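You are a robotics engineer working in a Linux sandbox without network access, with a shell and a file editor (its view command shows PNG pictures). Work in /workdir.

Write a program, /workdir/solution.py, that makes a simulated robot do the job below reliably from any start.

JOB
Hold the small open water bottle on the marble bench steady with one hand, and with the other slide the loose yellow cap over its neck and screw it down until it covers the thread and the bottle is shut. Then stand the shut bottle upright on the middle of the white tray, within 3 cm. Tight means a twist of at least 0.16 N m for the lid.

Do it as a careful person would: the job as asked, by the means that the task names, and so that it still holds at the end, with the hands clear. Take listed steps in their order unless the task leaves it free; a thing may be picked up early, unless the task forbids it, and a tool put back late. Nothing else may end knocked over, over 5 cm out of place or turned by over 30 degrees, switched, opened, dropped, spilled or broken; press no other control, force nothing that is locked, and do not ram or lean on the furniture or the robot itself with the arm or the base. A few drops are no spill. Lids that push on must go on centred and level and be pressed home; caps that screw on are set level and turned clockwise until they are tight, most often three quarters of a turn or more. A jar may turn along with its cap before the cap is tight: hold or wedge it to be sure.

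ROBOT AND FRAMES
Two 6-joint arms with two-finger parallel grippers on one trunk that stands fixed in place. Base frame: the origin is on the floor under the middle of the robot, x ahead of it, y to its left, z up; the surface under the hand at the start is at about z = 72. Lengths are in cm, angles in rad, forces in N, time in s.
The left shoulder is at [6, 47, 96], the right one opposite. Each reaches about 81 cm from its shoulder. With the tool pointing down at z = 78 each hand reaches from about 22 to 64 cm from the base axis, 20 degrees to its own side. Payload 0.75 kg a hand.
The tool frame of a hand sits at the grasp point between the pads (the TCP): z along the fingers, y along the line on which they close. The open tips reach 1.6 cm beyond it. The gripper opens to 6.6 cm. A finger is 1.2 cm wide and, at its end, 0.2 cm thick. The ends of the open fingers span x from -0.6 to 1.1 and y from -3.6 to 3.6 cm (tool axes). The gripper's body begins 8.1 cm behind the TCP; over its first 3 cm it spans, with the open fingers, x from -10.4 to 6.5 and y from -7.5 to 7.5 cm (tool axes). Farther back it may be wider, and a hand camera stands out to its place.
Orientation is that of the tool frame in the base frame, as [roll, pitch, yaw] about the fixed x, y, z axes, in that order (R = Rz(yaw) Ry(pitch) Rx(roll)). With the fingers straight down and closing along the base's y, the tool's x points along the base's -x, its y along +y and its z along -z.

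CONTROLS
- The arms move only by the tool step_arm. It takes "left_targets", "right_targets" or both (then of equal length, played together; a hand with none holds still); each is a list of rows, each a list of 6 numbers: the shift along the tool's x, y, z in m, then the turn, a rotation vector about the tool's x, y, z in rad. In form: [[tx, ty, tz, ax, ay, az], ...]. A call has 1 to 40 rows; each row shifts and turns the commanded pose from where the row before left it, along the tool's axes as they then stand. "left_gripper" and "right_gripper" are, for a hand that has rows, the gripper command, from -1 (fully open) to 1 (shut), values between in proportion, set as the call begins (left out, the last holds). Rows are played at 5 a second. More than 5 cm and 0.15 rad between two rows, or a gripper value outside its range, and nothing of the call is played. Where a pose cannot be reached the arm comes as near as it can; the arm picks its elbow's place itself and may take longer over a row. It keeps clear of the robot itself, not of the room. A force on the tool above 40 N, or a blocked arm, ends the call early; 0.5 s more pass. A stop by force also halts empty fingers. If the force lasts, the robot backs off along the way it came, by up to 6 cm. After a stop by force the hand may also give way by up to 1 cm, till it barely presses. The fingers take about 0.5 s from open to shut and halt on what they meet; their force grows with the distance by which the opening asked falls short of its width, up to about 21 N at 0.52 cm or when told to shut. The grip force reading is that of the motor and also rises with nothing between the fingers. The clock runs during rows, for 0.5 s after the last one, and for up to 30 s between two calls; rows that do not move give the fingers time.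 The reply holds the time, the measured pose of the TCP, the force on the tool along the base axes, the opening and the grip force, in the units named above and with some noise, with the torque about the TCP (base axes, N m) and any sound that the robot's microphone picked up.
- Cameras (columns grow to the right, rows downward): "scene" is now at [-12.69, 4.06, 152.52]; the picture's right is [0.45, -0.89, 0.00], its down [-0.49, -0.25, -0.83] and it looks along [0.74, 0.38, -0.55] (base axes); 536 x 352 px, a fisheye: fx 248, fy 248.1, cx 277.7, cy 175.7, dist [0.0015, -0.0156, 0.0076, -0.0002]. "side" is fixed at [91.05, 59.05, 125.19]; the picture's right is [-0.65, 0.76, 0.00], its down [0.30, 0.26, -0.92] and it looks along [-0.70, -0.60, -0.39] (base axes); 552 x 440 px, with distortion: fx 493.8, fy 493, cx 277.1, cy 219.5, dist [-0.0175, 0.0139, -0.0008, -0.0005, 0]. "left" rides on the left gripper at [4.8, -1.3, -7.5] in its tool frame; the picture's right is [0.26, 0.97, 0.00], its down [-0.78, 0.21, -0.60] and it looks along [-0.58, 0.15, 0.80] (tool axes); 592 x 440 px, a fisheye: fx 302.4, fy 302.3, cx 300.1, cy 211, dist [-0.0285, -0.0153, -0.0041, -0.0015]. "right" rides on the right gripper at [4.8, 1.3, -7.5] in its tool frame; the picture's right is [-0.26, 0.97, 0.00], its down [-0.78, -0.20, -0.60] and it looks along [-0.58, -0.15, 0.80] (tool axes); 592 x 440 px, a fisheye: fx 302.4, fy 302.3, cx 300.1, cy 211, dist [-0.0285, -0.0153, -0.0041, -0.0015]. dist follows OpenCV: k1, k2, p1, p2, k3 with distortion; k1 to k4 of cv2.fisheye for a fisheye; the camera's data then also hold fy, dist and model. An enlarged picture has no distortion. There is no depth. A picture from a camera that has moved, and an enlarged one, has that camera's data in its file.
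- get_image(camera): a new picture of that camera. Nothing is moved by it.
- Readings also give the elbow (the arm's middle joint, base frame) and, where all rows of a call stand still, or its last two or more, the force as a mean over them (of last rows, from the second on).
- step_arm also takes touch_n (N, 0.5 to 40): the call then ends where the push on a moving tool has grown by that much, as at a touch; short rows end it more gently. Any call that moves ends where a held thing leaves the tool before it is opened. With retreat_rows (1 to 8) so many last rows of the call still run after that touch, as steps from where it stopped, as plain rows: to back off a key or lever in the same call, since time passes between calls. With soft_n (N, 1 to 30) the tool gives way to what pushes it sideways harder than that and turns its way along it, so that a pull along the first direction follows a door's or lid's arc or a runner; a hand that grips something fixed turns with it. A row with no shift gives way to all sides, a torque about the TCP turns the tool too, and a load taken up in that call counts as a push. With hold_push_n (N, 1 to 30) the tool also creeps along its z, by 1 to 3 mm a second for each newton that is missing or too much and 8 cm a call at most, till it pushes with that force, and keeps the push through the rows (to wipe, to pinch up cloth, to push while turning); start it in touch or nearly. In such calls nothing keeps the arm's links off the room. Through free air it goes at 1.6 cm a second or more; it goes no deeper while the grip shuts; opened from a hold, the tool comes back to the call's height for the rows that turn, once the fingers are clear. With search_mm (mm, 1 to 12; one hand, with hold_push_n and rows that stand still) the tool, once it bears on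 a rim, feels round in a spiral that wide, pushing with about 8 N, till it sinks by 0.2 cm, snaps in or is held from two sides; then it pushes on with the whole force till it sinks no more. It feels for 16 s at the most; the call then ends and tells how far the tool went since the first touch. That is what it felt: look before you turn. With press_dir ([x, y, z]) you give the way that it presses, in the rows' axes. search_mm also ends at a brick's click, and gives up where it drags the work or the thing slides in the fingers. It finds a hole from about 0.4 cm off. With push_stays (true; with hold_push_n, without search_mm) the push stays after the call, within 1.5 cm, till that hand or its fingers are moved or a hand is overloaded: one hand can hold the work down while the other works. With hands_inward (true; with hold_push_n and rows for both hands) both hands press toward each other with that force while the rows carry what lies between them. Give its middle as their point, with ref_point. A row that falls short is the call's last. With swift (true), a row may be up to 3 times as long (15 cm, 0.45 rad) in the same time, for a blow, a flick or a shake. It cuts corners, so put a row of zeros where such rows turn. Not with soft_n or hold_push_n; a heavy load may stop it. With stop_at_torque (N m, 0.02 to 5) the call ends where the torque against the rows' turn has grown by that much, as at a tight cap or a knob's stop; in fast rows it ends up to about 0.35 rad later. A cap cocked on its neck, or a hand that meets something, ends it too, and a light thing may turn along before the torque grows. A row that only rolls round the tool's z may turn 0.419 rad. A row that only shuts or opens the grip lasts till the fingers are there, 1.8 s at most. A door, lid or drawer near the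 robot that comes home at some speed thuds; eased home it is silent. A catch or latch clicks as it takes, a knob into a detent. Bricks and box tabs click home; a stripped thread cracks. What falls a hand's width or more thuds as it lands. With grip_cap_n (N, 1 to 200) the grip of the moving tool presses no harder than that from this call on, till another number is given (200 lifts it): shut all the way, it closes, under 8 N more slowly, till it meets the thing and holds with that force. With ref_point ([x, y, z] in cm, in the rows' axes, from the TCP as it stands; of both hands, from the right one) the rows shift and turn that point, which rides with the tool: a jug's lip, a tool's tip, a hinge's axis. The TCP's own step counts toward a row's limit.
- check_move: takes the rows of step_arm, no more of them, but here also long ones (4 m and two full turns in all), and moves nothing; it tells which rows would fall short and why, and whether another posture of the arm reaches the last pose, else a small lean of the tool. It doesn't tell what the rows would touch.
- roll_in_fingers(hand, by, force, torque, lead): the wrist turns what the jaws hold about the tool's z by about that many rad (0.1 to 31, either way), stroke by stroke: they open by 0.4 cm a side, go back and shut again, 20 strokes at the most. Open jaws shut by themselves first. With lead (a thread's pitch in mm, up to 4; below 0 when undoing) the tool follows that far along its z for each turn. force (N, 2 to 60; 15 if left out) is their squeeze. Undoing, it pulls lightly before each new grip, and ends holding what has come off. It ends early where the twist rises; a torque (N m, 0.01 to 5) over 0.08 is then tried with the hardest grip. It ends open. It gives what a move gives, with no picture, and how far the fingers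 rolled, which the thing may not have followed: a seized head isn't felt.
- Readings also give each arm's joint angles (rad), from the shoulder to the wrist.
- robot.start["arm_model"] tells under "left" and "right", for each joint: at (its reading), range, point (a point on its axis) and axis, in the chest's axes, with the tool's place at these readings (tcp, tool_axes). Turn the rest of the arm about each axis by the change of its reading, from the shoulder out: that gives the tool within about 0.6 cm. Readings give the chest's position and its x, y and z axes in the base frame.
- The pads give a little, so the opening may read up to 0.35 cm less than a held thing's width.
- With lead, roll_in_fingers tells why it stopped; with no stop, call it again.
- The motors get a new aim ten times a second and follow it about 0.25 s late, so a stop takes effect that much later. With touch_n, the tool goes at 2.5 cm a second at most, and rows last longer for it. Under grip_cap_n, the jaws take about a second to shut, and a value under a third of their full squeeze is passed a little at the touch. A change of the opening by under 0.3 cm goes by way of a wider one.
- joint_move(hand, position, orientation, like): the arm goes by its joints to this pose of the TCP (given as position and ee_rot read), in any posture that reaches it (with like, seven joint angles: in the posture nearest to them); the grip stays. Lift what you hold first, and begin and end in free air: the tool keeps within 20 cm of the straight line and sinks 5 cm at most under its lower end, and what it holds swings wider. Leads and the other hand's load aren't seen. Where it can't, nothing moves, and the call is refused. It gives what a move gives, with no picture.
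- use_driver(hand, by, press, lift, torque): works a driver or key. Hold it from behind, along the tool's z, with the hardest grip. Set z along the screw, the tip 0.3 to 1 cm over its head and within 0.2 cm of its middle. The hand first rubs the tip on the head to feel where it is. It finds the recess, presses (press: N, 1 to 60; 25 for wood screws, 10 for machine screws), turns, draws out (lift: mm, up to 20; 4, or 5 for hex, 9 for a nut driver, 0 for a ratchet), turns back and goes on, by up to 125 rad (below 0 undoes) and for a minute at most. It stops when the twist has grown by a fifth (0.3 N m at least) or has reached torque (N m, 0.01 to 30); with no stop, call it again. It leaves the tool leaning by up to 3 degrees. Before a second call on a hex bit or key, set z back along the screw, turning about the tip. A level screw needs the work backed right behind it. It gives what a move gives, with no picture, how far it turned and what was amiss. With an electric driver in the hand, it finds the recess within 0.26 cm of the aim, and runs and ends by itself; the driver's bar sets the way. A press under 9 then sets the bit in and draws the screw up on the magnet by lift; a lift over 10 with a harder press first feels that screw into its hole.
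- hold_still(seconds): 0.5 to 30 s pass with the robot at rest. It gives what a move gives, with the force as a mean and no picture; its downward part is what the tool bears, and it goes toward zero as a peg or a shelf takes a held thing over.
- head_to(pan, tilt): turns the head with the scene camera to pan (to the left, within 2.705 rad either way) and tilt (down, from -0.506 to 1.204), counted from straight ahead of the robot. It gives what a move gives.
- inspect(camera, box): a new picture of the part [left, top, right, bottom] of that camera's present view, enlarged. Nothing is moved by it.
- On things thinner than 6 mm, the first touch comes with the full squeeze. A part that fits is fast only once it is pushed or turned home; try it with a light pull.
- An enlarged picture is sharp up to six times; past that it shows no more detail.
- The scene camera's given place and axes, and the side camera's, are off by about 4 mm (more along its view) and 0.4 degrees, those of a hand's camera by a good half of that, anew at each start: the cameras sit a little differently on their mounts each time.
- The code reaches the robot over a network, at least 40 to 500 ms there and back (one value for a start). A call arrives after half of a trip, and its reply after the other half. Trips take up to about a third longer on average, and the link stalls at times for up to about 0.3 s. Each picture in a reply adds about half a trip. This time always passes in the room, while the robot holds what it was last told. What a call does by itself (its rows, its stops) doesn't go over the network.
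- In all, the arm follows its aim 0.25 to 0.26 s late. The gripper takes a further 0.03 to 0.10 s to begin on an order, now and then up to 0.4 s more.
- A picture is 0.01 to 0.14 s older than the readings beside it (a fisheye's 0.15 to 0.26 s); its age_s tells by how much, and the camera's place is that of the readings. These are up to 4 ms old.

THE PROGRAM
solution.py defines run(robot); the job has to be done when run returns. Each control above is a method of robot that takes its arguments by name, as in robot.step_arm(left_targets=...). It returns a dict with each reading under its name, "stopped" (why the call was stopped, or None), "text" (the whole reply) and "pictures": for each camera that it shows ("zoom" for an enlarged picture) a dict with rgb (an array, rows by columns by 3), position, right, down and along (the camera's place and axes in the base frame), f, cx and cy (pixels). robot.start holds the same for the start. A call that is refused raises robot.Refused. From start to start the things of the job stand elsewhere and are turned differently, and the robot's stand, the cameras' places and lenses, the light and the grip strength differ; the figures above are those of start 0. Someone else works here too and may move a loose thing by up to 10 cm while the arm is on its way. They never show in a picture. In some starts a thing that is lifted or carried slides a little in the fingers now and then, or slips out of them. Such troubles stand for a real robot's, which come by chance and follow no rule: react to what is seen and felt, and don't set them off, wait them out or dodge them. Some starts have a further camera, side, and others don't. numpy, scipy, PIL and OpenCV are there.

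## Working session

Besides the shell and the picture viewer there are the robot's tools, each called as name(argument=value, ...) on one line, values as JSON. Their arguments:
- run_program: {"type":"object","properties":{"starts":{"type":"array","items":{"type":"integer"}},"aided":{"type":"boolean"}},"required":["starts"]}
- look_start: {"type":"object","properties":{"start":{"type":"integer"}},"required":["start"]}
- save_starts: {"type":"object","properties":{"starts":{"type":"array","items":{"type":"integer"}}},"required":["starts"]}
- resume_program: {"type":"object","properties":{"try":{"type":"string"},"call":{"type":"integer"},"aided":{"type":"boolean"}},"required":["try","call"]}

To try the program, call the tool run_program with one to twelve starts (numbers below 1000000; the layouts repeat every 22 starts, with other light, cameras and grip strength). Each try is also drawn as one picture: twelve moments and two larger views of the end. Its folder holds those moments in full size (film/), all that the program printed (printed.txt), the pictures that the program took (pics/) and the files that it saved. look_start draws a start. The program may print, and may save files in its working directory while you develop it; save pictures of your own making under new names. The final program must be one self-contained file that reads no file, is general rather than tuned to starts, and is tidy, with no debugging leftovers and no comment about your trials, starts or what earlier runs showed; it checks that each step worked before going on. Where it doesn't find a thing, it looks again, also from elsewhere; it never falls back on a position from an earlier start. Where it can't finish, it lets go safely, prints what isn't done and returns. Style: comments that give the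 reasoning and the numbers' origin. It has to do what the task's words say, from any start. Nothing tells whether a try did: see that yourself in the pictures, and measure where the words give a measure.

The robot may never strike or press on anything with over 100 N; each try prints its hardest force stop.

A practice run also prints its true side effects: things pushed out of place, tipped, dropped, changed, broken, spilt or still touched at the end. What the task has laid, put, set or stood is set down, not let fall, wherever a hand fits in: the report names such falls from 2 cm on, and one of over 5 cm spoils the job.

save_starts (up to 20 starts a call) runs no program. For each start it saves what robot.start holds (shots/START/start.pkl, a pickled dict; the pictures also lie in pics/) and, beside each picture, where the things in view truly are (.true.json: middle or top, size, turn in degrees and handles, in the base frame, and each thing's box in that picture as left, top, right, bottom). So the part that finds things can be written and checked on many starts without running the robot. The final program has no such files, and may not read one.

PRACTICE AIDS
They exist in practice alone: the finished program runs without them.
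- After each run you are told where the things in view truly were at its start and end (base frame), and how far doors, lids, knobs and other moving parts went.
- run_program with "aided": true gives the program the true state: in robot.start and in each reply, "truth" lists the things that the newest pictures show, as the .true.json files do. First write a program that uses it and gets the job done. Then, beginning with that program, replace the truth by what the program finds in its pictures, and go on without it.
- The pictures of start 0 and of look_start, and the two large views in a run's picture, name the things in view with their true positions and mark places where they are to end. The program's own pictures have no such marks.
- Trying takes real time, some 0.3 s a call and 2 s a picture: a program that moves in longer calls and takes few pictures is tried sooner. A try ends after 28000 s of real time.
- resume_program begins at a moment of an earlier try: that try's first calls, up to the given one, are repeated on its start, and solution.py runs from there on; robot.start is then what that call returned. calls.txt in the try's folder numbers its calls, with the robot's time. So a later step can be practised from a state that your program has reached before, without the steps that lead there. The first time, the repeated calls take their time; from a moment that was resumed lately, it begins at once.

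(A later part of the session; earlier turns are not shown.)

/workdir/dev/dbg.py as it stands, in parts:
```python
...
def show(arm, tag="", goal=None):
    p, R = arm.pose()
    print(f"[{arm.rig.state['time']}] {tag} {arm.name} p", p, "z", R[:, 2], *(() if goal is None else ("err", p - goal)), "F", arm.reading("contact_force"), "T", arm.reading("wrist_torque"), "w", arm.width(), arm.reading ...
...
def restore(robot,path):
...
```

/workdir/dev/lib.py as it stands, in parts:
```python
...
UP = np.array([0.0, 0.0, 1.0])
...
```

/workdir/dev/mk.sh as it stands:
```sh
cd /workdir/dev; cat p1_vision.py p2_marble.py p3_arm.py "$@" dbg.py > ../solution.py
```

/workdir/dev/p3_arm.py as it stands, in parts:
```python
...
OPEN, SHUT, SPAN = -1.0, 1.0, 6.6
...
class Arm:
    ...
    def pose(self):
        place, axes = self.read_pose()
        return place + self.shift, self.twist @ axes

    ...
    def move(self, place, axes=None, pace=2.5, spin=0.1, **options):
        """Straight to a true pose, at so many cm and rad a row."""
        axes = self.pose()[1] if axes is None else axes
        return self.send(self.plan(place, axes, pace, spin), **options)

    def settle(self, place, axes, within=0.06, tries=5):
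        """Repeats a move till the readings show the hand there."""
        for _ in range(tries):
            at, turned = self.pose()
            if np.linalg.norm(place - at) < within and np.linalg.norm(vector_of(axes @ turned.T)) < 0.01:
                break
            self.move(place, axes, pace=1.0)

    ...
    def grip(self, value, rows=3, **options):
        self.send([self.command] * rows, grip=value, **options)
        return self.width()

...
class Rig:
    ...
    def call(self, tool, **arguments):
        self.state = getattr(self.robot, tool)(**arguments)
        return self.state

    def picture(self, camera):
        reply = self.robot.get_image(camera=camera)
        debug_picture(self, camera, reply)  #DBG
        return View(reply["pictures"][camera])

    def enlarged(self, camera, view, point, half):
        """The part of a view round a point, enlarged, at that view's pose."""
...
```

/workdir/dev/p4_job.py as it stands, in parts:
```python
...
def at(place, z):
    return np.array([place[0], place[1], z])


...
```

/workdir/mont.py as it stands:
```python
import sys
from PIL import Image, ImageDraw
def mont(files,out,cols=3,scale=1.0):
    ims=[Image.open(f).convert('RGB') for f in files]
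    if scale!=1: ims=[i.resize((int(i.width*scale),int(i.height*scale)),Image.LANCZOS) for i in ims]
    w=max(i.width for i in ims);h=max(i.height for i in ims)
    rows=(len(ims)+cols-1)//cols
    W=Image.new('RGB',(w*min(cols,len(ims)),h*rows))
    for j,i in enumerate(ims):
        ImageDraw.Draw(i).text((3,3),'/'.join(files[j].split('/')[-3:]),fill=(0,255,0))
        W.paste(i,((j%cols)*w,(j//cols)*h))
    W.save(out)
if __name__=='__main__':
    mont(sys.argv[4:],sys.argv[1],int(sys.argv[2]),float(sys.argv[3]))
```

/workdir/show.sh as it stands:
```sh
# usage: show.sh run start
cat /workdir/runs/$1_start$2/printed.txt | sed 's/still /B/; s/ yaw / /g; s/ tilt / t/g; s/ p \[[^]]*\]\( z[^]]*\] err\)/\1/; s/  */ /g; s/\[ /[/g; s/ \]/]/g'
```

```bash
cd /workdir; sh show.sh 018 1 | head -4 | cut -c1-260; ls runs/018_start1/pics; python3 mont.py /tmp/m.png 3 0.8 $(ls runs/018_start1/pics/*.png | tail -6)
```

```text
[154.6] start left p [32.44 -4.96 84.31] z [0.31 -0.95 0.01] F [0. -0.3 0.7] T [0.14 0.07 -0.03] w 5.86 19.4 B[32.7, -5.2, 82.7] -136.0 t0; lid [32.7, -5.2, 93.0] -70.0 t0;
[155.7] up 0.3 left p [32.39 -4.87 84.3] z [0.31 -0.95 0.01] F [6.7 -12.4 -18.7] T [-0.38 -0.2 -0.01] w 5.86 19.4 B[32.7, -5.1, 82.7] -136.0 t0; lid [32.7, -5.2, 93.0] -70.0 t0;
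[157.8] up 0.6 left p [32.37 -4.82 84.42] z [0.31 -0.95 -0.01] F [7.1 -10.7 -20.2] T [-0.44 -0.08 -0.01] w 5.86 19.2 B[32.7, -5.0, 82.8] -136.0 t1; lid [32.7, -5.2, 93.1] -70.0 t1;
[159.9] up 0.9 left p [32.28 -5.06 85.87] z [0.3 -0.95 0.02] F [-1.6 0.5 -1.4] T [0.44 0.21 0.13] w 5.79 20.0 B[32.5, -5.1, 82.7] -136.0 t0; lid [32.5, -5.1, 93.0] -70.0 t0;
132_left.json
132_left.png
133_zoom.json
133_zoom.png
140_left.json
140_left.png
141_zoom.json
141_zoom.png
150_left.json
150_left.png
151_zoom.json
151_zoom.png
```

View /tmp/m.png

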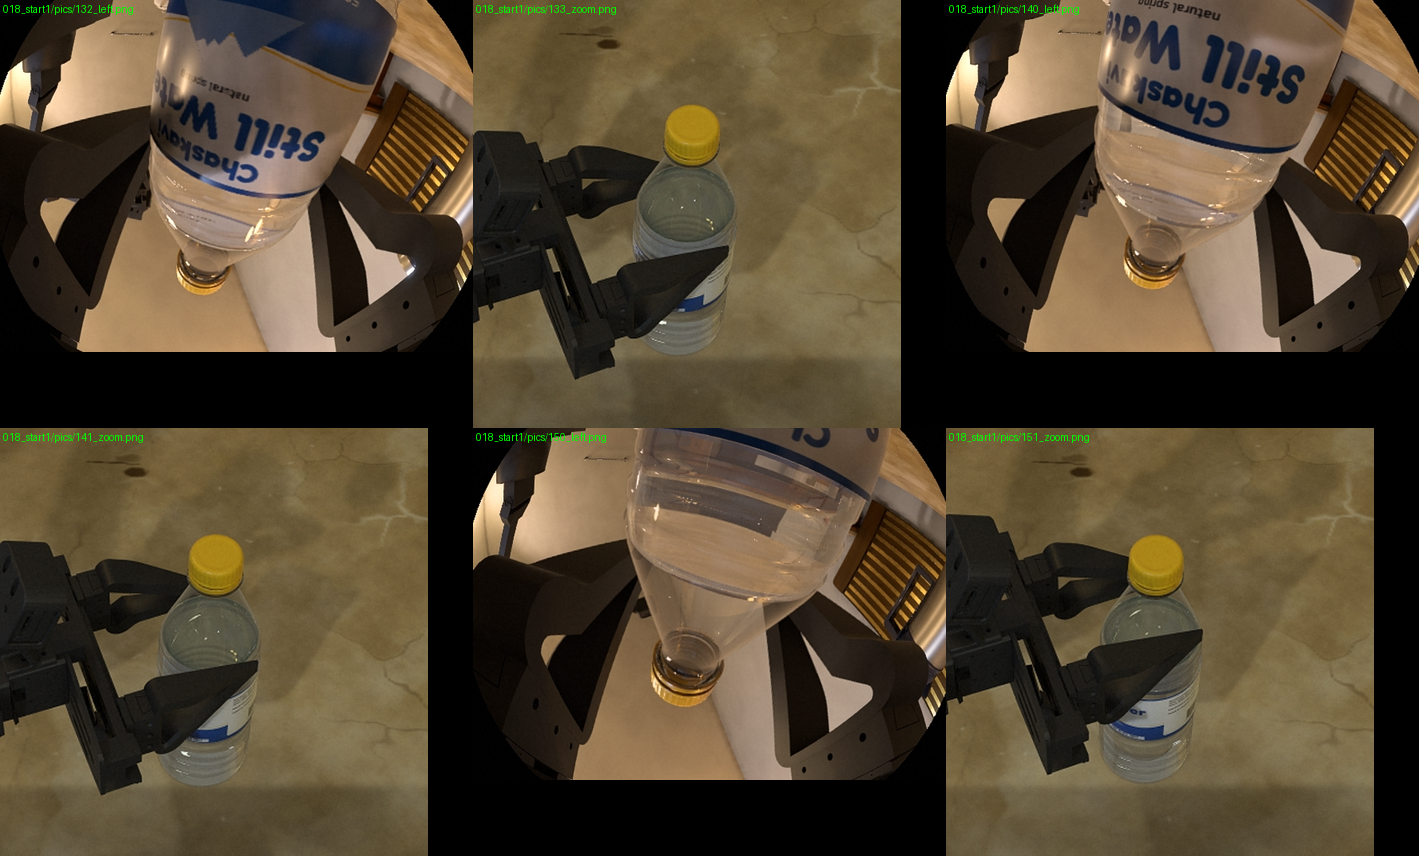

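```bash
cd /workdir; cat > dev/e10.py <<'E'

def run(robot):
    job=restore(robot,'/workdir/runs/017_start1/ck_screwed.pkl')
    L=job.left
    show(L,'start')
    p,R=L.pose()
    for z in (82.0,82.0,92.9,91.7):
        L.grip(OPEN)
        L.move(at(p,z),R,pace=0.6); L.settle(at(p,z),R,0.15,3)
        L.grip(SHUT,rows=4)
        show(L,f'gripped {z}')
        for k in range(1,5):
            L.move(at(p,z+0.6*k),R,pace=0.3)
            show(L,f'up {0.6*k:.1f}')
        L.rig.call('hold_still',seconds=5); show(L,'held')
        job.rig.enlarged('scene',job.wide,job.ring-7*UP,40); job.rig.picture('left')
        for k in range(2):
            L.move(at(p,z),R,pace=0.3)
            show(L,f'down')
E
sh dev/mk.sh p4_job.py e10.py
```

```text
(no output)
```

resume_program(try="017_start1", call=106, aided=true)

```text
start 1: the program ran to its end; ended at 254 s after 57 calls; force stops 0; side effects: water bottle/cap is still touched; picture: runs/019_start1/film.png
truly, at the start (base frame, cm): still water bottle middle [52.4, -7.5, 82.6], turned -152.0 degrees; white tray middle [47.2, 25.3, 72.9], turned 90.0 degrees; lid middle [39.0, -20.0, 72.6], turned -90.0 degrees; flask lid middle [72.5, -0.9, 101.2], turned -87.0 degrees; steel flask middle [72.6, -2.4, 86.6], turned -87.0 degrees
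truly, at the end (base frame, cm): still water bottle middle [33.2, -5.9, 82.7], turned -136.0 degrees; white tray middle [47.2, 25.3, 72.9], turned 90.0 degrees; lid middle [33.0, -5.8, 93.0], turned -70.0 degrees; steel flask middle [72.6, -2.4, 86.6], turned -87.0 degrees; flask lid middle [72.5, -0.9, 101.2], turned -87.0 degrees
 -5.6, 84.4] yaw -136.0 tilt 1; lid [32.8, -5.5, 94.7] yaw -70.0 tilt 1;
[218.3] up 2.4 left p [32.31 -4.83 95.13] z [ 0.31 -0.95  0.01] F [  0.4  -2.4 -16.6] T [-0.43 -0.19 -0.14] w 3.01 19.8 still [32.8, -5.6, 84.9] yaw -136.0 tilt 1; lid [32.8, -5.5, 95.3] yaw -70.0 tilt 1;
[224.0] held left p [32.38 -4.86 95.38] z [ 0.31 -0.95  0.01] F [  1.1  -3.4 -14.9] T [-0.29 -0.17 -0.1 ] w 3.01 20.7 still [32.9, -5.7, 85.2] yaw -136.0 tilt 1; lid [32.8, -5.5, 95.6] yaw -70.0 tilt 1;
[227.3] down left p [32.45 -4.9  93.03] z [ 0.31 -0.95  0.01] F [-6.5 13.1  3.7] T [ 0.57  0.16 -0.01] w 3.01 19.6 still [32.9, -5.7, 82.8] yaw -136.0 tilt 1; lid [32.9, -5.6, 93.2] yaw -70.0 tilt 1;
[228.4] down left p [32.54 -4.94 92.91] z [ 0.31 -0.95  0.01] F [-6.  11.4  3.6] T [ 0.49  0.17 -0.01] w 3.01 20.0 still [33.0, -5.7, 82.7] yaw -136.0 tilt 1; lid [33.0, -5.6, 93.1] yaw -70.0 tilt 1;
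[237.1] gripped 91.7 left p [32.46 -4.94 91.84] z [ 0.31 -0.95  0.01] F [ 5.6 -7.9 -4.1] T [-0.4  -0.2  -0.11] w 2.88 19.9 still [33.0, -5.9, 82.7] yaw -136.0 tilt 0; lid [33.0, -5.9, 93.0] yaw -70.0 tilt 0;
[238.4] up 0.6 left p [32.46 -4.96 91.85] z [ 0.32 -0.95  0.  ] F [ 7.5 -9.5 -7.7] T [-0.45 -0.25 -0.07] w 2.88 20.4 still [33.0, -5.9, 82.7] yaw -136.0 tilt 0; lid [33.0, -5.9, 93.0] yaw -70.0 tilt 0;
[240.1] up 1.2 left p [32.36 -4.85 92.1 ] z [ 0.31 -0.95 -0.01] F [  8.2 -14.2 -18. ] T [-0.42 -0.15 -0.07] w 2.88 20.5 still [32.9, -5.7, 82.9] yaw -136.0 tilt 0; lid [32.9, -5.8, 93.3] yaw -70.0 tilt 0;
[242.0] up 1.8 left p [32.43 -4.89 93.3 ] z [ 0.31 -0.95  0.  ] F [  1.5  -3.1 -14.6] T [-0.08  0.03  0.09] w 2.88 20.1 still [33.0, -5.9, 84.1] yaw -136.0 tilt 0; lid [33.0, -5.8, 94.5] yaw -70.0 tilt 0;
[243.6] up 2.4 left p [32.43 -4.94 94.07] z [ 0.31 -0.95  0.01] F [  1.9  -1.8 -15.5] T [-0.38 -0.19 -0.12] w 2.88 20.2 still [33.1, -5.9, 84.9] yaw -136.0 tilt 1; lid [33.0, -5.9, 95.2] yaw -70.0 tilt 1;
[249.2] held left p [32.42 -5.   94.33] z [ 0.31 -0.95  0.01] F [  3.   -3.4 -14.4] T [-0.24 -0.19 -0.13] w 2.9 20.2 still [33.2, -6.1, 85.1] yaw -136.0 tilt 1; lid [33.0, -6.0, 95.5] yaw -70.0 tilt 1;
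[252.6] down left p [32.46 -4.84 91.89] z [ 0.31 -0.95  0.01] F [-6.8 12.1  5. ] T [0.61 0.24 0.1 ] w 2.9 20.3 still [33.1, -5.9, 82.7] yaw -136.0 tilt 1; lid [33.0, -5.8, 93.0] yaw -70.0 tilt 1;
[253.7] down left p [32.51 -4.88 91.88] z [ 0.31 -0.95  0.01] F [-7.6 11.8  7.2] T [0.65 0.32 0.04] w 2.9 20.0 still [33.2, -5.9, 82.7] yaw -136.0 tilt 1; lid [33.0, -5.8, 93.0] yaw -70.0 tilt 1;
```

```bash
cd /workdir; sh show.sh 019 1 | sed 's/ z \[[^]]*\]//; s/ T \[[^]]*\]//' | cut -c1-200
```

```text
[154.6] start left p [32.44 -4.96 84.31] F [0. -0.3 0.7] w 5.86 19.4 B[32.7, -5.2, 82.7] -136.0 t0; lid [32.7, -5.2, 93.0] -70.0 t0;
[160.9] gripped 82.0 left p [32.45 -4.95 81.98] F [-3.7 7. 5.8] w 5.86 19.3 B[32.7, -5.3, 82.7] -136.0 t0; lid [32.7, -5.3, 93.0] -70.0 t0;
[162.4] up 0.6 left p [32.43 -4.94 82.] F [6.6 -10. -19.1] w 5.86 20.2 B[32.7, -5.2, 82.7] -136.0 t0; lid [32.7, -5.3, 93.0] -70.0 t0;
[164.4] up 1.2 left p [32.28 -4.85 82.61] F [6.7 -10.6 -20.8] w 5.86 20.3 B[32.6, -5.2, 83.3] -136.0 t1; lid [32.6, -5.3, 93.6] -70.0 t1;
[166.3] up 1.8 left p [32.43 -4.79 83.58] F [6.6 -12.7 -19.9] w 5.86 19.5 B[32.7, -5.1, 84.2] -136.0 t0; lid [32.7, -5.1, 94.6] -70.0 t0;
[167.8] up 2.4 left p [32.39 -4.8 84.17] F [7.8 -10.6 -20.1] w 5.86 19.9 B[32.7, -5.1, 84.8] -136.0 t0; lid [32.7, -5.1, 95.2] -70.0 t0;
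[173.5] held left p [32.34 -4.75 84.22] F [4.9 -6.1 -17.] w 5.86 19.9 B[32.6, -5.1, 84.9] -136.0 t0; lid [32.6, -5.0, 95.2] -70.0 t0;
[176.6] down left p [32.4 -5.01 82.38] F [-5.9 9.6 7.] w 5.86 19.5 B[32.7, -5.3, 83.0] -136.0 t1; lid [32.6, -5.2, 93.4] -70.0 t1;
[177.9] down left p [32.48 -4.95 82.05] F [-5.7 7.4 7.2] w 5.86 19.7 B[32.8, -5.2, 82.7] -136.0 t1; lid [32.7, -5.1, 93.1] -70.0 t1;
[184.8] gripped 82.0 left p [32.47 -4.93 82.01] F [2.4 -3.5 2.9] w 5.92 19.3 B[32.8, -5.4, 82.6] -136.0 t0; lid [32.8, -5.4, 93.0] -70.0 t0;
[186.1] up 0.6 left p [32.4 -4.83 82.03] F [6. -10.5 -17.8] w 5.92 19.6 B[32.7, -5.3, 82.6] -137.0 t0; lid [32.7, -5.3, 93.0] -71.0 t0;
[187.8] up 1.2 left p [32.46 -4.71 82.56] F [7.9 -11.1 -21.2] w 5.92 18.9 B[32.8, -5.1, 83.2] -136.0 t1; lid [32.9, -5.2, 93.5] -70.0 t1;
[189.8] up 1.8 left p [32.34 -4.87 83.54] F [3.9 -6.3 -16.9] w 5.92 19.9 B[32.7, -5.3, 84.2] -136.0 t0; lid [32.7, -5.2, 94.5] -70.0 t0;
[191.3] up 2.4 left p [32.55 -4.84 84.15] F [5.8 -8.5 -19.6] w 5.92 20.0 B[32.9, -5.3, 84.8] -136.0 t0; lid [32.8, -5.2, 95.1] -70.0 t0;
[196.9] held left p [32.53 -4.8 84.29] F [4.6 -5.7 -16.7] w 5.92 18.9 B[32.9, -5.2, 84.9] -136.0 t0; lid [32.8, -5.2, 95.2] -70.0 t0;
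[200.1] down left p [32.42 -5.06 82.3] F [-6.5 10.7 8.6] w 5.92 19.3 B[32.7, -5.5, 82.9] -136.0 t1; lid [32.6, -5.3, 93.3] -70.0 t1;
[201.3] down left p [32.43 -5.05 82.18] F [-4.8 8.2 6.2] w 5.92 19.7 B[32.7, -5.5, 82.8] -136.0 t1; lid [32.7, -5.3, 93.2] -70.0 t1;
[211.6] gripped 92.9 left p [32.34 -5.01 92.82] F [-5.2 9.6 3.3] w 3.01 20.1 B[32.8, -5.7, 82.7] -136.0 t0; lid [32.8, -5.7, 93.0] -70.0 t0;
[213.1] up 0.6 left p [32.47 -4.98 92.86] F [6.1 -13.2 -14.3] w 3.01 19.7 B[32.9, -5.6, 82.7] -136.0 t0; lid [32.9, -5.6, 93.0] -70.0 t0;
[215.0] up 1.2 left p [32.53 -4.88 93.59] F [6.2 -12.4 -16.9] w 3.01 19.5 B[32.9, -5.5, 83.4] -136.0 t0; lid [33.0, -5.6, 93.7] -70.0 t0;
[216.7] up 1.8 left p [32.34 -4.82 94.56] F [9.1 -14. -16.2] w 3.01 20.0 B[32.8, -5.6, 84.4] -136.0 t1; lid [32.8, -5.5, 94.7] -70.0 t1;
[218.3] up 2.4 left p [32.31 -4.83 95.13] F [0.4 -2.4 -16.6] w 3.01 19.8 B[32.8, -5.6, 84.9] -136.0 t1; lid [32.8, -5.5, 95.3] -70.0 t1;
[224.0] held left p [32.38 -4.86 95.38] F [1.1 -3.4 -14.9] w 3.01 20.7 B[32.9, -5.7, 85.2] -136.0 t1; lid [32.8, -5.5, 95.6] -70.0 t1;
[227.3] down left p [32.45 -4.9 93.03] F [-6.5 13.1 3.7] w 3.01 19.6 B[32.9, -5.7, 82.8] -136.0 t1; lid [32.9, -5.6, 93.2] -70.0 t1;
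[228.4] down left p [32.54 -4.94 92.91] F [-6. 11.4 3.6] w 3.01 20.0 B[33.0, -5.7, 82.7] -136.0 t1; lid [33.0, -5.6, 93.1] -70.0 t1;
[237.1] gripped 91.7 left p [32.46 -4.94 91.84] F [5.6 -7.9 -4.1] w 2.88 19.9 B[33.0, -5.9, 82.7] -136.0 t0; lid [33.0, -5.9, 93.0] -70.0 t0;
[238.4] up 0.6 left p [32.46 -4.96 91.85] F [7.5 -9.5 -7.7] w 2.88 20.4 B[33.0, -5.9, 82.7] -136.0 t0; lid [33.0, -5.9, 93.0] -70.0 t0;
[240.1] up 1.2 left p [32.36 -4.85 92.1] F [8.2 -14.2 -18.] w 2.88 20.5 B[32.9, -5.7, 82.9] -136.0 t0; lid [32.9, -5.8, 93.3] -70.0 t0;
[242.0] up 1.8 left p [32.43 -4.89 93.3] F [1.5 -3.1 -14.6] w 2.88 20.1 B[33.0, -5.9, 84.1] -136.0 t0; lid [33.0, -5.8, 94.5] -70.0 t0;
[243.6] up 2.4 left p [32.43 -4.94 94.07] F [1.9 -1.8 -15.5] w 2.88 20.2 B[33.1, -5.9, 84.9] -136.0 t1; lid [33.0, -5.9, 95.2] -70.0 t1;
[249.2] held left p [32.42 -5. 94.33] F [3. -3.4 -14.4] w 2.9 20.2 B[33.2, -6.1, 85.1] -136.0 t1; lid [33.0, -6.0, 95.5] -70.0 t1;
[252.6] down left p [32.46 -4.84 91.89] F [-6.8 12.1 5.] w 2.9 20.3 B[33.1, -5.9, 82.7] -136.0 t1; lid [33.0, -5.8, 93.0] -70.0 t1;
[253.7] down left p [32.51 -4.88 91.88] F [-7.6 11.8 7.2] w 2.9 20.0 B[33.2, -5.9, 82.7] -136.0 t1; lid [33.0, -5.8, 93.0] -70.0 t1;
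```

```bash
cd /workdir; sh show.sh 017 7 | sed 's/ z \[[^]]*\]//' | cut -c1-230 | head -60; sh show.sh 017 1 | grep -n -A12 "held left" | sed 's/ z \[[^]]*\]//' | cut -c1-230
```

```text
survey ring [42.3 -9.33 91.85] cap [39.95 -24.73 72.65] tray (array([46. , 16.5, 73.9]), np.float64(0.9424777960769379)) B[41.1, -9.4, 82.6] -122.0 t0; lid [39.0, -25.0, 72.6] -90.0 t0;
 look left True (151, 190) shift [1.18 0.52 0.16] twist [-2.65 2.4 2.04]
 check [42.21 -9.32 91.85]
 check [42.21 -9.32 91.85]
 check [42.27 -9.33 91.85]
[28.4] body left err [0.06 0.05 -0.02] F [-7. 12.1 9.3] T [0.35 0.19 -0.1] w 6.61 0.1 B[41.1, -9.4, 82.6] -122.0 t0; lid [39.0, -25.0, 72.6] -90.0 t0;
[30.4] held left err [-0.04 -0.07 0.02] F [-7. 10.1 8.4] T [0.33 0.27 0.09] w 5.74 27.4 B[41.1, -9.4, 82.7] -122.0 t0; lid [39.0, -25.0, 72.6] -90.0 t0;
 look right True (292, 302) shift [0.71 0.51 0.17] twist [1.03 0.54 -1.38]
 cap [40. -24.73 72.65]
 look right True (229, 239) shift [0.76 0.46 0.1] twist [0.76 0.43 -1.64]
 cap [40.01 -24.75 72.65]
 look right True (186, 198) shift [0.77 0.39 0.1] twist [0.66 0.42 -1.68]
 cap [40.01 -24.78 72.65]
EARLY right stopped in row 2 (right hand): the force on the tool passed its limit at 47 N (the readings are from after the stop); the commanded pose is now the measured one []
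[48.6] cap right err [-0.26 -0.15 -0.01] F [2.2 0.7 0.4] T [0.03 0.11 -0.06] w 3.02 27.1 B[41.2, -9.4, 82.7] -122.0 t0; lid [39.0, -25.4, 72.7] -90.0 t0;
 look right True (335, 350) shift [0.75 0.36 0.08] twist [0.88 0.98 -0.88]
 sight cap [42.27 -9.43 95.76] [0.62 0.11] 0.92 ring [42.42 -9.25 91.83] 1.0 off [-0.16 -0.18 3.93] in tool [-0.28 -0.17 1.19]
[57.9] align right p [41.95 -8.93 95.84] F [-5.9 -5.8 2.] T [-0.2 0.32 0.03] w 2.99 26.8 B[41.2, -9.4, 82.7] -122.0 t0; lid [41.1, -9.3, 94.8] -81.0 t0;
 sight cap [42.22 -9.12 94.66] [0.53 0.75] 0.85 ring [42.44 -9.27 91.82] 0.98 off [-0.21 0.15 2.84] in tool [-0.28 -0.17 1.18]
[59.9] align right p [42.1 -8.88 95.27] F [15. 17. 1.9] T [-0.29 0.11 0.01] w 2.99 26.8 B[41.2, -9.4, 82.7] -122.0 t0; lid [41.2, -9.3, 94.2] -81.0 t1;
 sight cap [42.39 -9.07 94.09] [0.05 0.28] 0.85 ring [42.43 -9.25 91.84] 0.98 off [-0.04 0.18 2.26] in tool [-0.29 -0.18 1.18]
[61.9] align right p [42.14 -9.1 95.41] F [16.6 19.5 2.3] T [-0.24 0.06 -0.03] w 2.99 26.1 B[41.2, -9.4, 82.7] -122.0 t0; lid [41.3, -9.5, 94.4] -81.0 t1;
 sight cap [42.4 -9.29 94.23] [0.01 0.32] 0.89 ring [42.4 -9.26 91.83] 0.95 off [-0. -0.03 2.4] in tool [-0.26 -0.18 1.18]
CHECKPOINT aligned 47
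[64.8] seat right err [0.03 -0.02 0.01] F [2.7 3.8 6.] T [-0.27 0.27 0.] w 2.99 27.0 B[41.2, -9.4, 82.7] -122.0 t1; lid [41.3, -9.5, 93.4] -81.0 t1;
CHECKPOINT seated 48
[68.7] turned 2.08 L -0.09 right p [42.15 -9.08 94.2] F [6.3 6.9 8.8] T [-0.13 0.61 0.09] w 2.99 26.9 B[41.2, -9.4, 82.7] -122.0 t0; lid [41.3, -9.5, 93.2] 160.0 t0;
[76.6] regrip right p [42.24 -9.21 93.97] F [5.1 4.5 9.2] T [-0.4 0.56 -0.03] w 2.99 27.2 B[41.3, -9.4, 82.7] -122.0 t1; lid [41.3, -9.3, 93.2] 160.0 t1;
[80.4] turned 4.01 L -0.01 right p [42.06 -8.88 93.89] F [1.4 2.1 5.3] T [-0.02 -0.2 0.04] w 2.99 26.9 B[41.4, -9.3, 82.7] -122.0 t1; lid [41.5, -9.3, 93.1] 50.0 t1;
[82.3] turned 4.16 L 0.02 right p [42.01 -8.88 93.88] F [-5.6 -3.4 2.1] T [0.03 0.08 0.04] w 2.99 26.7 B[41.4, -9.3, 82.7] -122.0 t1; lid [41.5, -9.3, 93.1] 41.0 t1;
[84.3] turned 4.30 L -0.07 right p [42.01 -8.85 93.87] F [-8. -5.6 0.9] T [0.22 -0.38 0.12] w 2.99 27.0 B[41.4, -9.3, 82.7] -122.0 t0; lid [41.4, -9.3, 93.0] 33.0 t1;
[86.2] turned 4.44 L -0.15 right p [42.02 -8.81 93.83] F [-5.4 -0.8 2.] T [0.28 -0.42 0.21] w 2.99 26.6 B[41.3, -9.4, 82.7] -122.0 t0; lid [41.4, -9.3, 93.0] 25.0 t1;
[88.1] turned 4.58 L -0.22 right p [42.02 -8.8 93.82] F [-3.8 -2.6 1.5] T [0.22 -0.31 0.32] w 2.99 27.1 B[41.3, -9.4, 82.7] -122.0 t0; lid [41.4, -9.4, 93.0] 17.0 t0;
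[90.1] turned 4.74 L -0.25 right p [42.01 -8.79 93.81] F [-4.4 -3. 0.1] T [0.34 -0.35 0.32] w 2.99 26.8 B[41.3, -9.4, 82.7] -122.0 t0; lid [41.4, -9.4, 93.0] 9.0 t0;
[92.8] turned 4.87 L -0.53 right p [41.99 -8.85 93.8] F [0.8 1.7 2.6] T [0. 0.18 0.63] w 2.99 26.8 B[41.3, -9.4, 82.7] -122.0 t0; lid [41.3, -9.4, 93.0] 8.0 t0;
[94.8] turned 5.03 L -0.36 right p [41.84 -8.66 93.81] F [-6.1 -3.4 -0.9] T [0.25 -0.41 0.47] w 2.96 25.2 B[41.2, -9.4, 82.7] -122.0 t0; lid [41.2, -9.5, 93.0] 8.0 t0;
[96.8] turned 5.19 L -0.28 right p [41.76 -8.45 93.8] F [1.9 6. 4.5] T [-0.2 0.24 0.28] w 2.9 24.8 B[41.2, -9.4, 82.7] -122.0 t1; lid [41.2, -9.5, 93.0] 8.0 t1;
[99.7] turned 5.34 L -0.16 right p [41.73 -8.33 93.84] F [-8. -3. 0.2] T [0.37 -0.47 0.31] w 2.78 26.4 B[41.1, -9.5, 82.7] -122.0 t1; lid [41.1, -9.6, 93.0] 8.0 t1;
[102.0] turned 5.48 L -0.35 right p [41.67 -8.31 93.87] F [-1.8 4.6 3.1] T [-0.07 0.22 0.45] w 2.67 23.7 B[41.0, -9.6, 82.7] -123.0 t1; lid [40.9, -9.8, 93.0] 8.0 t1;
[104.5] turned 5.64 L -0.14 right p [41.69 -8.2 93.89] F [4. 11.1 5.] T [-0.07 0.15 0.28] w 2.46 23.6 B[40.9, -9.6, 82.7] -123.0 t2; lid [40.8, -9.9, 93.1] 7.0 t2;
[107.0] turned 5.80 L -0.06 right p [41.73 -8.23 93.92] F [-3.5 1.2 0.4] T [0.27 -0.1 0.15] w 2.2 22.1 B[40.7, -9.7, 82.7] -123.0 t2; lid [40.5, -10.1, 93.1] 7.0 t2;
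CHECKPOINT screwed 83
[120.0] lift left err [-0.27 0.47 -1.47] F [9.1 -15.6 -19.3] T [-0.4 -0.16 0.06] w 5.74 26.4 B[40.9, -9.0, 84.7] -122.0 t2; lid [41.0, -9.2, 95.0] 8.0 t2;
[121.5] lift left err [-0.1 0.2 -0.61] F [-1.4 -0.7 -13.6] T [0.16 0.05 0.05] w 5.74 26.4 B[41.0, -9.2, 85.5] -122.0 t1; lid [41.1, -9.4, 95.9] 8.0 t1;
[122.9] lift left err [0.04 -0.03 0.03] F [0.1 1.1 -13.8] T [0.24 0.08 -0.04] w 5.74 26.9 B[41.2, -9.5, 86.2] -122.0 t0; lid [41.2, -9.5, 96.5] 8.0 t0;
[128.2] carried left err [0.23 -0.25 0.88] F [7.4 -9. -18.9] T [0.27 0.35 0.07] w 5.74 27.0 B[45.0, 16.4, 86.8] -102.0 t2; lid [44.7, 16.5, 97.2] 28.0 t2;
tray now (array([45.5, 16. , 73.9]), np.float64(0.9424777960769379))
[131.8] lower left err [0.3 -0.18 0.87] F [-5.6 6. 6.2] T [0.27 0.33 -0.09] w 5.74 26.0 B[45.1, 16.4, 84.1] -102.0 t2; lid [44.7, 16.6, 94.4] 28.0 t2;
[133.4] lower left err [-0.02 -0.16 0.27] F [2.1 -0.6 1.] T [-0.2 -0.28 -0.09] w 5.74 26.6 B[44.7, 16.5, 83.5] -102.0 t1; lid [44.5, 16.6, 93.9] 28.0 t1;
[134.8] lower left err [-0.08 -0.04 -0.14] F [-0.2 -1.8 2.6] T [0.06 0.06 0.16] w 5.74 27.1 B[44.6, 16.6, 83.1] -102.0 t1; lid [44.5, 16.6, 93.4] 28.0 t1;
[136.8] released left err [-0.08 -0.02 -0.16] F [0. -1.6 3.4] T [0.07 0.09 0.08] w 6.61 0.1 B[44.7, 16.5, 83.0] -102.0 t0; lid [44.7, 16.5, 93.4] 28.0 t0;
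end ring [46.13 16.66 92.55] tray (array([46. , 16.5, 73.9]), np.float64(0.9424777960769379))
21:[66.5] held left err [-0.04 -0.05 0.01] F [-5.9 9.8 8.3] T [-0.12 0.09 0.04] w 5.87 19.6 B[32.7, -5.1, 82.7] -136.0 t0; lid [39.0, -20.0, 72.6] -90.0 t0;
22- look right True (309, 316) shift [-0.17 0.11 0.04] twist [0.1 1.62 1.37]
23- cap [38.53 -19.51 72.65]
24- look right True (208, 223) shift [-0.18 0.01 0.04] twist [-0.07 1.46 1.17]
25- cap [38.54 -19.52 72.65]
26- look right True (153, 167) shift [-0.16 0.03 0.] twist [-0.14 1.38 1.13]
27- cap [38.57 -19.52 72.65]
28-[81.3] cap right err [0.16 0.09 -0.06] F [-6.5 -5.3 4.8] T [0.02 -0.06 0.03] w 3.06 20.4 B[32.8, -5.2, 82.7] -136.0 t0; lid [39.0, -19.8, 72.7] -90.0 t0;
29- look right True (265, 280) shift [-0.19 -0.12 -0.03] twist [-0.38 1.69 1.78]
30- sight cap [32.39 -4.88 96.13] [0.21 0.47] 0.92 ring [32.46 -4.82 91.86] 1.0 off [-0.07 -0.06 4.27] in tool [0.06 0.24 1.16]
31-[90.0] align right p [32.47 -5.04 96.06] F [0.4 1.4 6.9] T [-0.34 0.1 -0.01] w 3.01 20.2 B[32.8, -5.2, 82.7] -135.0 t0; lid [32.8, -5.3, 95.1] -103.0 t0;
32- sight cap [32.39 -4.82 94.87] [0.1 0.41] 0.91 ring [32.45 -4.8 91.85] 1.0 off [-0.05 -0.02 3.02] in tool [0.07 0.22 1.19]
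33-CHECKPOINT aligned 60
```

```bash
cd /workdir; sh show.sh 017 1 | sed 's/ z \[[^]]*\]//' | cut -c1-230 | head -44
```

```text
survey ring [52.03 -7.09 91.85] cap [38.52 -19.48 72.65] tray (array([46.5, 25.5, 73.9]), np.float64(1.5707963267948966)) B[52.4, -7.5, 82.6] -152.0 t0; lid [39.0, -20.0, 72.6] -90.0 t0;
spot [32. -5. 91.85] -3.0
 look right True (196, 211) shift [-0.25 0.16 -0.2] twist [-0.57 0.82 1.33]
 check [51.99 -7.08 91.85]
 look right True (157, 165) shift [-0.24 0.08 -0.19] twist [-0.62 0.79 1.24]
 ring by hand [51.78 -6.95 91.82] 0.85
 look right True (133, 143) shift [-0.16 0.06 -0.2] twist [-0.64 0.83 1.18]
 ring by hand [51.89 -6.89 91.79] 0.85
[25.8] neck right err [-0.03 -0.1 0.04] F [4.6 4. -1.4] T [0.12 -0.3 -0.01] w 2.53 19.2 B[52.3, -7.4, 82.7] -152.0 t0; lid [39.0, -20.0, 72.6] -90.0 t0;
[27.5] lift right err [-0.2 -0.19 -1.29] F [3.5 2.8 -14.6] T [0.21 -0.26 -0.01] w 2.53 19.7 B[51.9, -7.6, 83.4] -152.0 t1; lid [39.0, -20.0, 72.6] -90.0 t0;
[29.0] lift right err [0. -0.11 0.07] F [6.2 5.1 -11.4] T [-0.23 0.13 0.] w 2.53 20.0 B[52.4, -7.4, 84.7] -152.0 t1; lid [39.0, -20.0, 72.6] -90.0 t0;
[33.9] carried right err [0.14 0. 0.63] F [9.5 17.1 -5.7] T [-0.38 0.15 0.02] w 2.51 19.8 B[32.9, -5.2, 85.3] -136.0 t2; lid [39.0, -20.0, 72.6] -90.0 t0;
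[36.5] lower right err [-0.09 0.16 0.8] F [-1.1 -3.7 0.5] T [0.17 -0.02 0.01] w 2.51 20.1 B[32.7, -5.0, 83.5] -135.0 t2; lid [39.0, -20.0, 72.6] -90.0 t0;
[38.0] lower right err [-0.01 0.07 0.02] F [-8.1 -13.8 -2.5] T [0.23 -0.11 -0.03] w 2.51 19.8 B[32.6, -5.2, 82.7] -136.0 t1; lid [39.0, -20.0, 72.6] -90.0 t0;
[39.9] released right err [0.08 0.21 0.18] F [-4.8 -5.6 0.2] T [-0.33 0.07 0.08] w 6.58 0.0 B[32.7, -5.1, 82.6] -136.0 t0; lid [39.0, -20.0, 72.6] -90.0 t0;
 look left True (264, 302) shift [-0.18 0.25 -0.37] twist [1.75 -2.61 -1.04]
 check [32.47 -4.76 91.85]
 check [32.47 -4.81 91.85]
 check [32.47 -4.76 91.85]
[64.6] body left err [-0.08 -0.02 -0.02] F [-7.1 8.6 9.7] T [0.44 0.21 0.13] w 6.59 0.1 B[32.7, -5.1, 82.6] -136.0 t0; lid [39.0, -20.0, 72.6] -90.0 t0;
[66.5] held left err [-0.04 -0.05 0.01] F [-5.9 9.8 8.3] T [-0.12 0.09 0.04] w 5.87 19.6 B[32.7, -5.1, 82.7] -136.0 t0; lid [39.0, -20.0, 72.6] -90.0 t0;
 look right True (309, 316) shift [-0.17 0.11 0.04] twist [0.1 1.62 1.37]
 cap [38.53 -19.51 72.65]
 look right True (208, 223) shift [-0.18 0.01 0.04] twist [-0.07 1.46 1.17]
 cap [38.54 -19.52 72.65]
 look right True (153, 167) shift [-0.16 0.03 0.] twist [-0.14 1.38 1.13]
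 cap [38.57 -19.52 72.65]
[81.3] cap right err [0.16 0.09 -0.06] F [-6.5 -5.3 4.8] T [0.02 -0.06 0.03] w 3.06 20.4 B[32.8, -5.2, 82.7] -136.0 t0; lid [39.0, -19.8, 72.7] -90.0 t0;
 look right True (265, 280) shift [-0.19 -0.12 -0.03] twist [-0.38 1.69 1.78]
 sight cap [32.39 -4.88 96.13] [0.21 0.47] 0.92 ring [32.46 -4.82 91.86] 1.0 off [-0.07 -0.06 4.27] in tool [0.06 0.24 1.16]
[90.0] align right p [32.47 -5.04 96.06] F [0.4 1.4 6.9] T [-0.34 0.1 -0.01] w 3.01 20.2 B[32.8, -5.2, 82.7] -135.0 t0; lid [32.8, -5.3, 95.1] -103.0 t0;
 sight cap [32.39 -4.82 94.87] [0.1 0.41] 0.91 ring [32.45 -4.8 91.85] 1.0 off [-0.05 -0.02 3.02] in tool [0.07 0.22 1.19]
CHECKPOINT aligned 60
[93.1] seat right err [0.23 0.02 0.43] F [5. 10.3 17.5] T [-0.46 0.37 -0.01] w 3.01 20.2 B[32.8, -5.2, 82.7] -135.0 t0; lid [33.0, -5.2, 93.9] -103.0 t1;
[94.6] seat right err [0.1 0.03 -0.02] F [3.4 6.7 14.5] T [-0.29 0.19 -0.04] w 3.01 19.5 B[32.8, -5.2, 82.7] -135.0 t0; lid [33.0, -5.2, 93.5] -103.0 t10;
CHECKPOINT seated 62
[98.3] turned 1.84 L -0.1 right p [32.52 -4.98 94.09] F [3. 4.3 11.7] T [-0.39 0.34 0.09] w 3.01 20.2 B[32.8, -5.2, 82.7] -135.0 t0; lid [32.8, -5.2, 93.2] 152.0 t0;
[105.5] regrip right p [32.52 -5.1 93.37] F [-0.6 -0.7 3.9] T [-0.05 0.1 0.01] w 3.01 20.0 B[32.8, -5.2, 82.7] -135.0 t0; lid [32.7, -5.3, 93.3] 151.0 t0;
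[109.7] turned 4.00 L -0.09 right p [32.44 -5.03 93.2] F [-2.8 -4.2 2.] T [0.12 0.14 0.05] w 3.01 19.8 B[32.8, -5.2, 82.7] -135.0 t0; lid [32.8, -5.3, 93.1] 27.0 t0;
[111.5] turned 4.16 L -0.03 right p [32.45 -5.02 93.19] F [-2.1 -2.7 2.] T [0.01 0.14 0.06] w 3.01 19.8 B[32.8, -5.2, 82.7] -135.0 t0; lid [32.8, -5.3, 93.1] 19.0 t0;
[113.3] turned 4.30 L -0.07 right p [32.44 -5.03 93.18] F [-2.4 -2.3 3.] T [0.01 0.16 0.04] w 3.01 19.6 B[32.8, -5.2, 82.7] -135.0 t0; lid [32.8, -5.3, 93.1] 11.0 t0;
[115.1] turned 4.45 L -0.07 right p [32.43 -5.03 93.17] F [0.2 0. 2.5] T [0.2 0.07 0.07] w 3.01 20.3 B[32.8, -5.2, 82.7] -135.0 t0; lid [32.7, -5.3, 93.1] 2.0 t0;
[116.9] turned 4.60 L -0.02 right p [32.42 -5.03 93.16] F [-2.2 -2.7 4.3] T [-0.02 0.21 0.09] w 3.01 20.0 B[32.8, -5.2, 82.7] -135.0 t0; lid [32.7, -5.3, 93.1] -7.0 t1;
[118.8] turned 4.76 L -0.02 right p [32.42 -5.03 93.16] F [-7.2 -10.6 0.3] T [0.25 0.05 0.07] w 3.01 19.6 B[32.8, -5.3, 82.7] -135.0 t0; lid [32.7, -5.3, 93.1] -16.0 t1;
```

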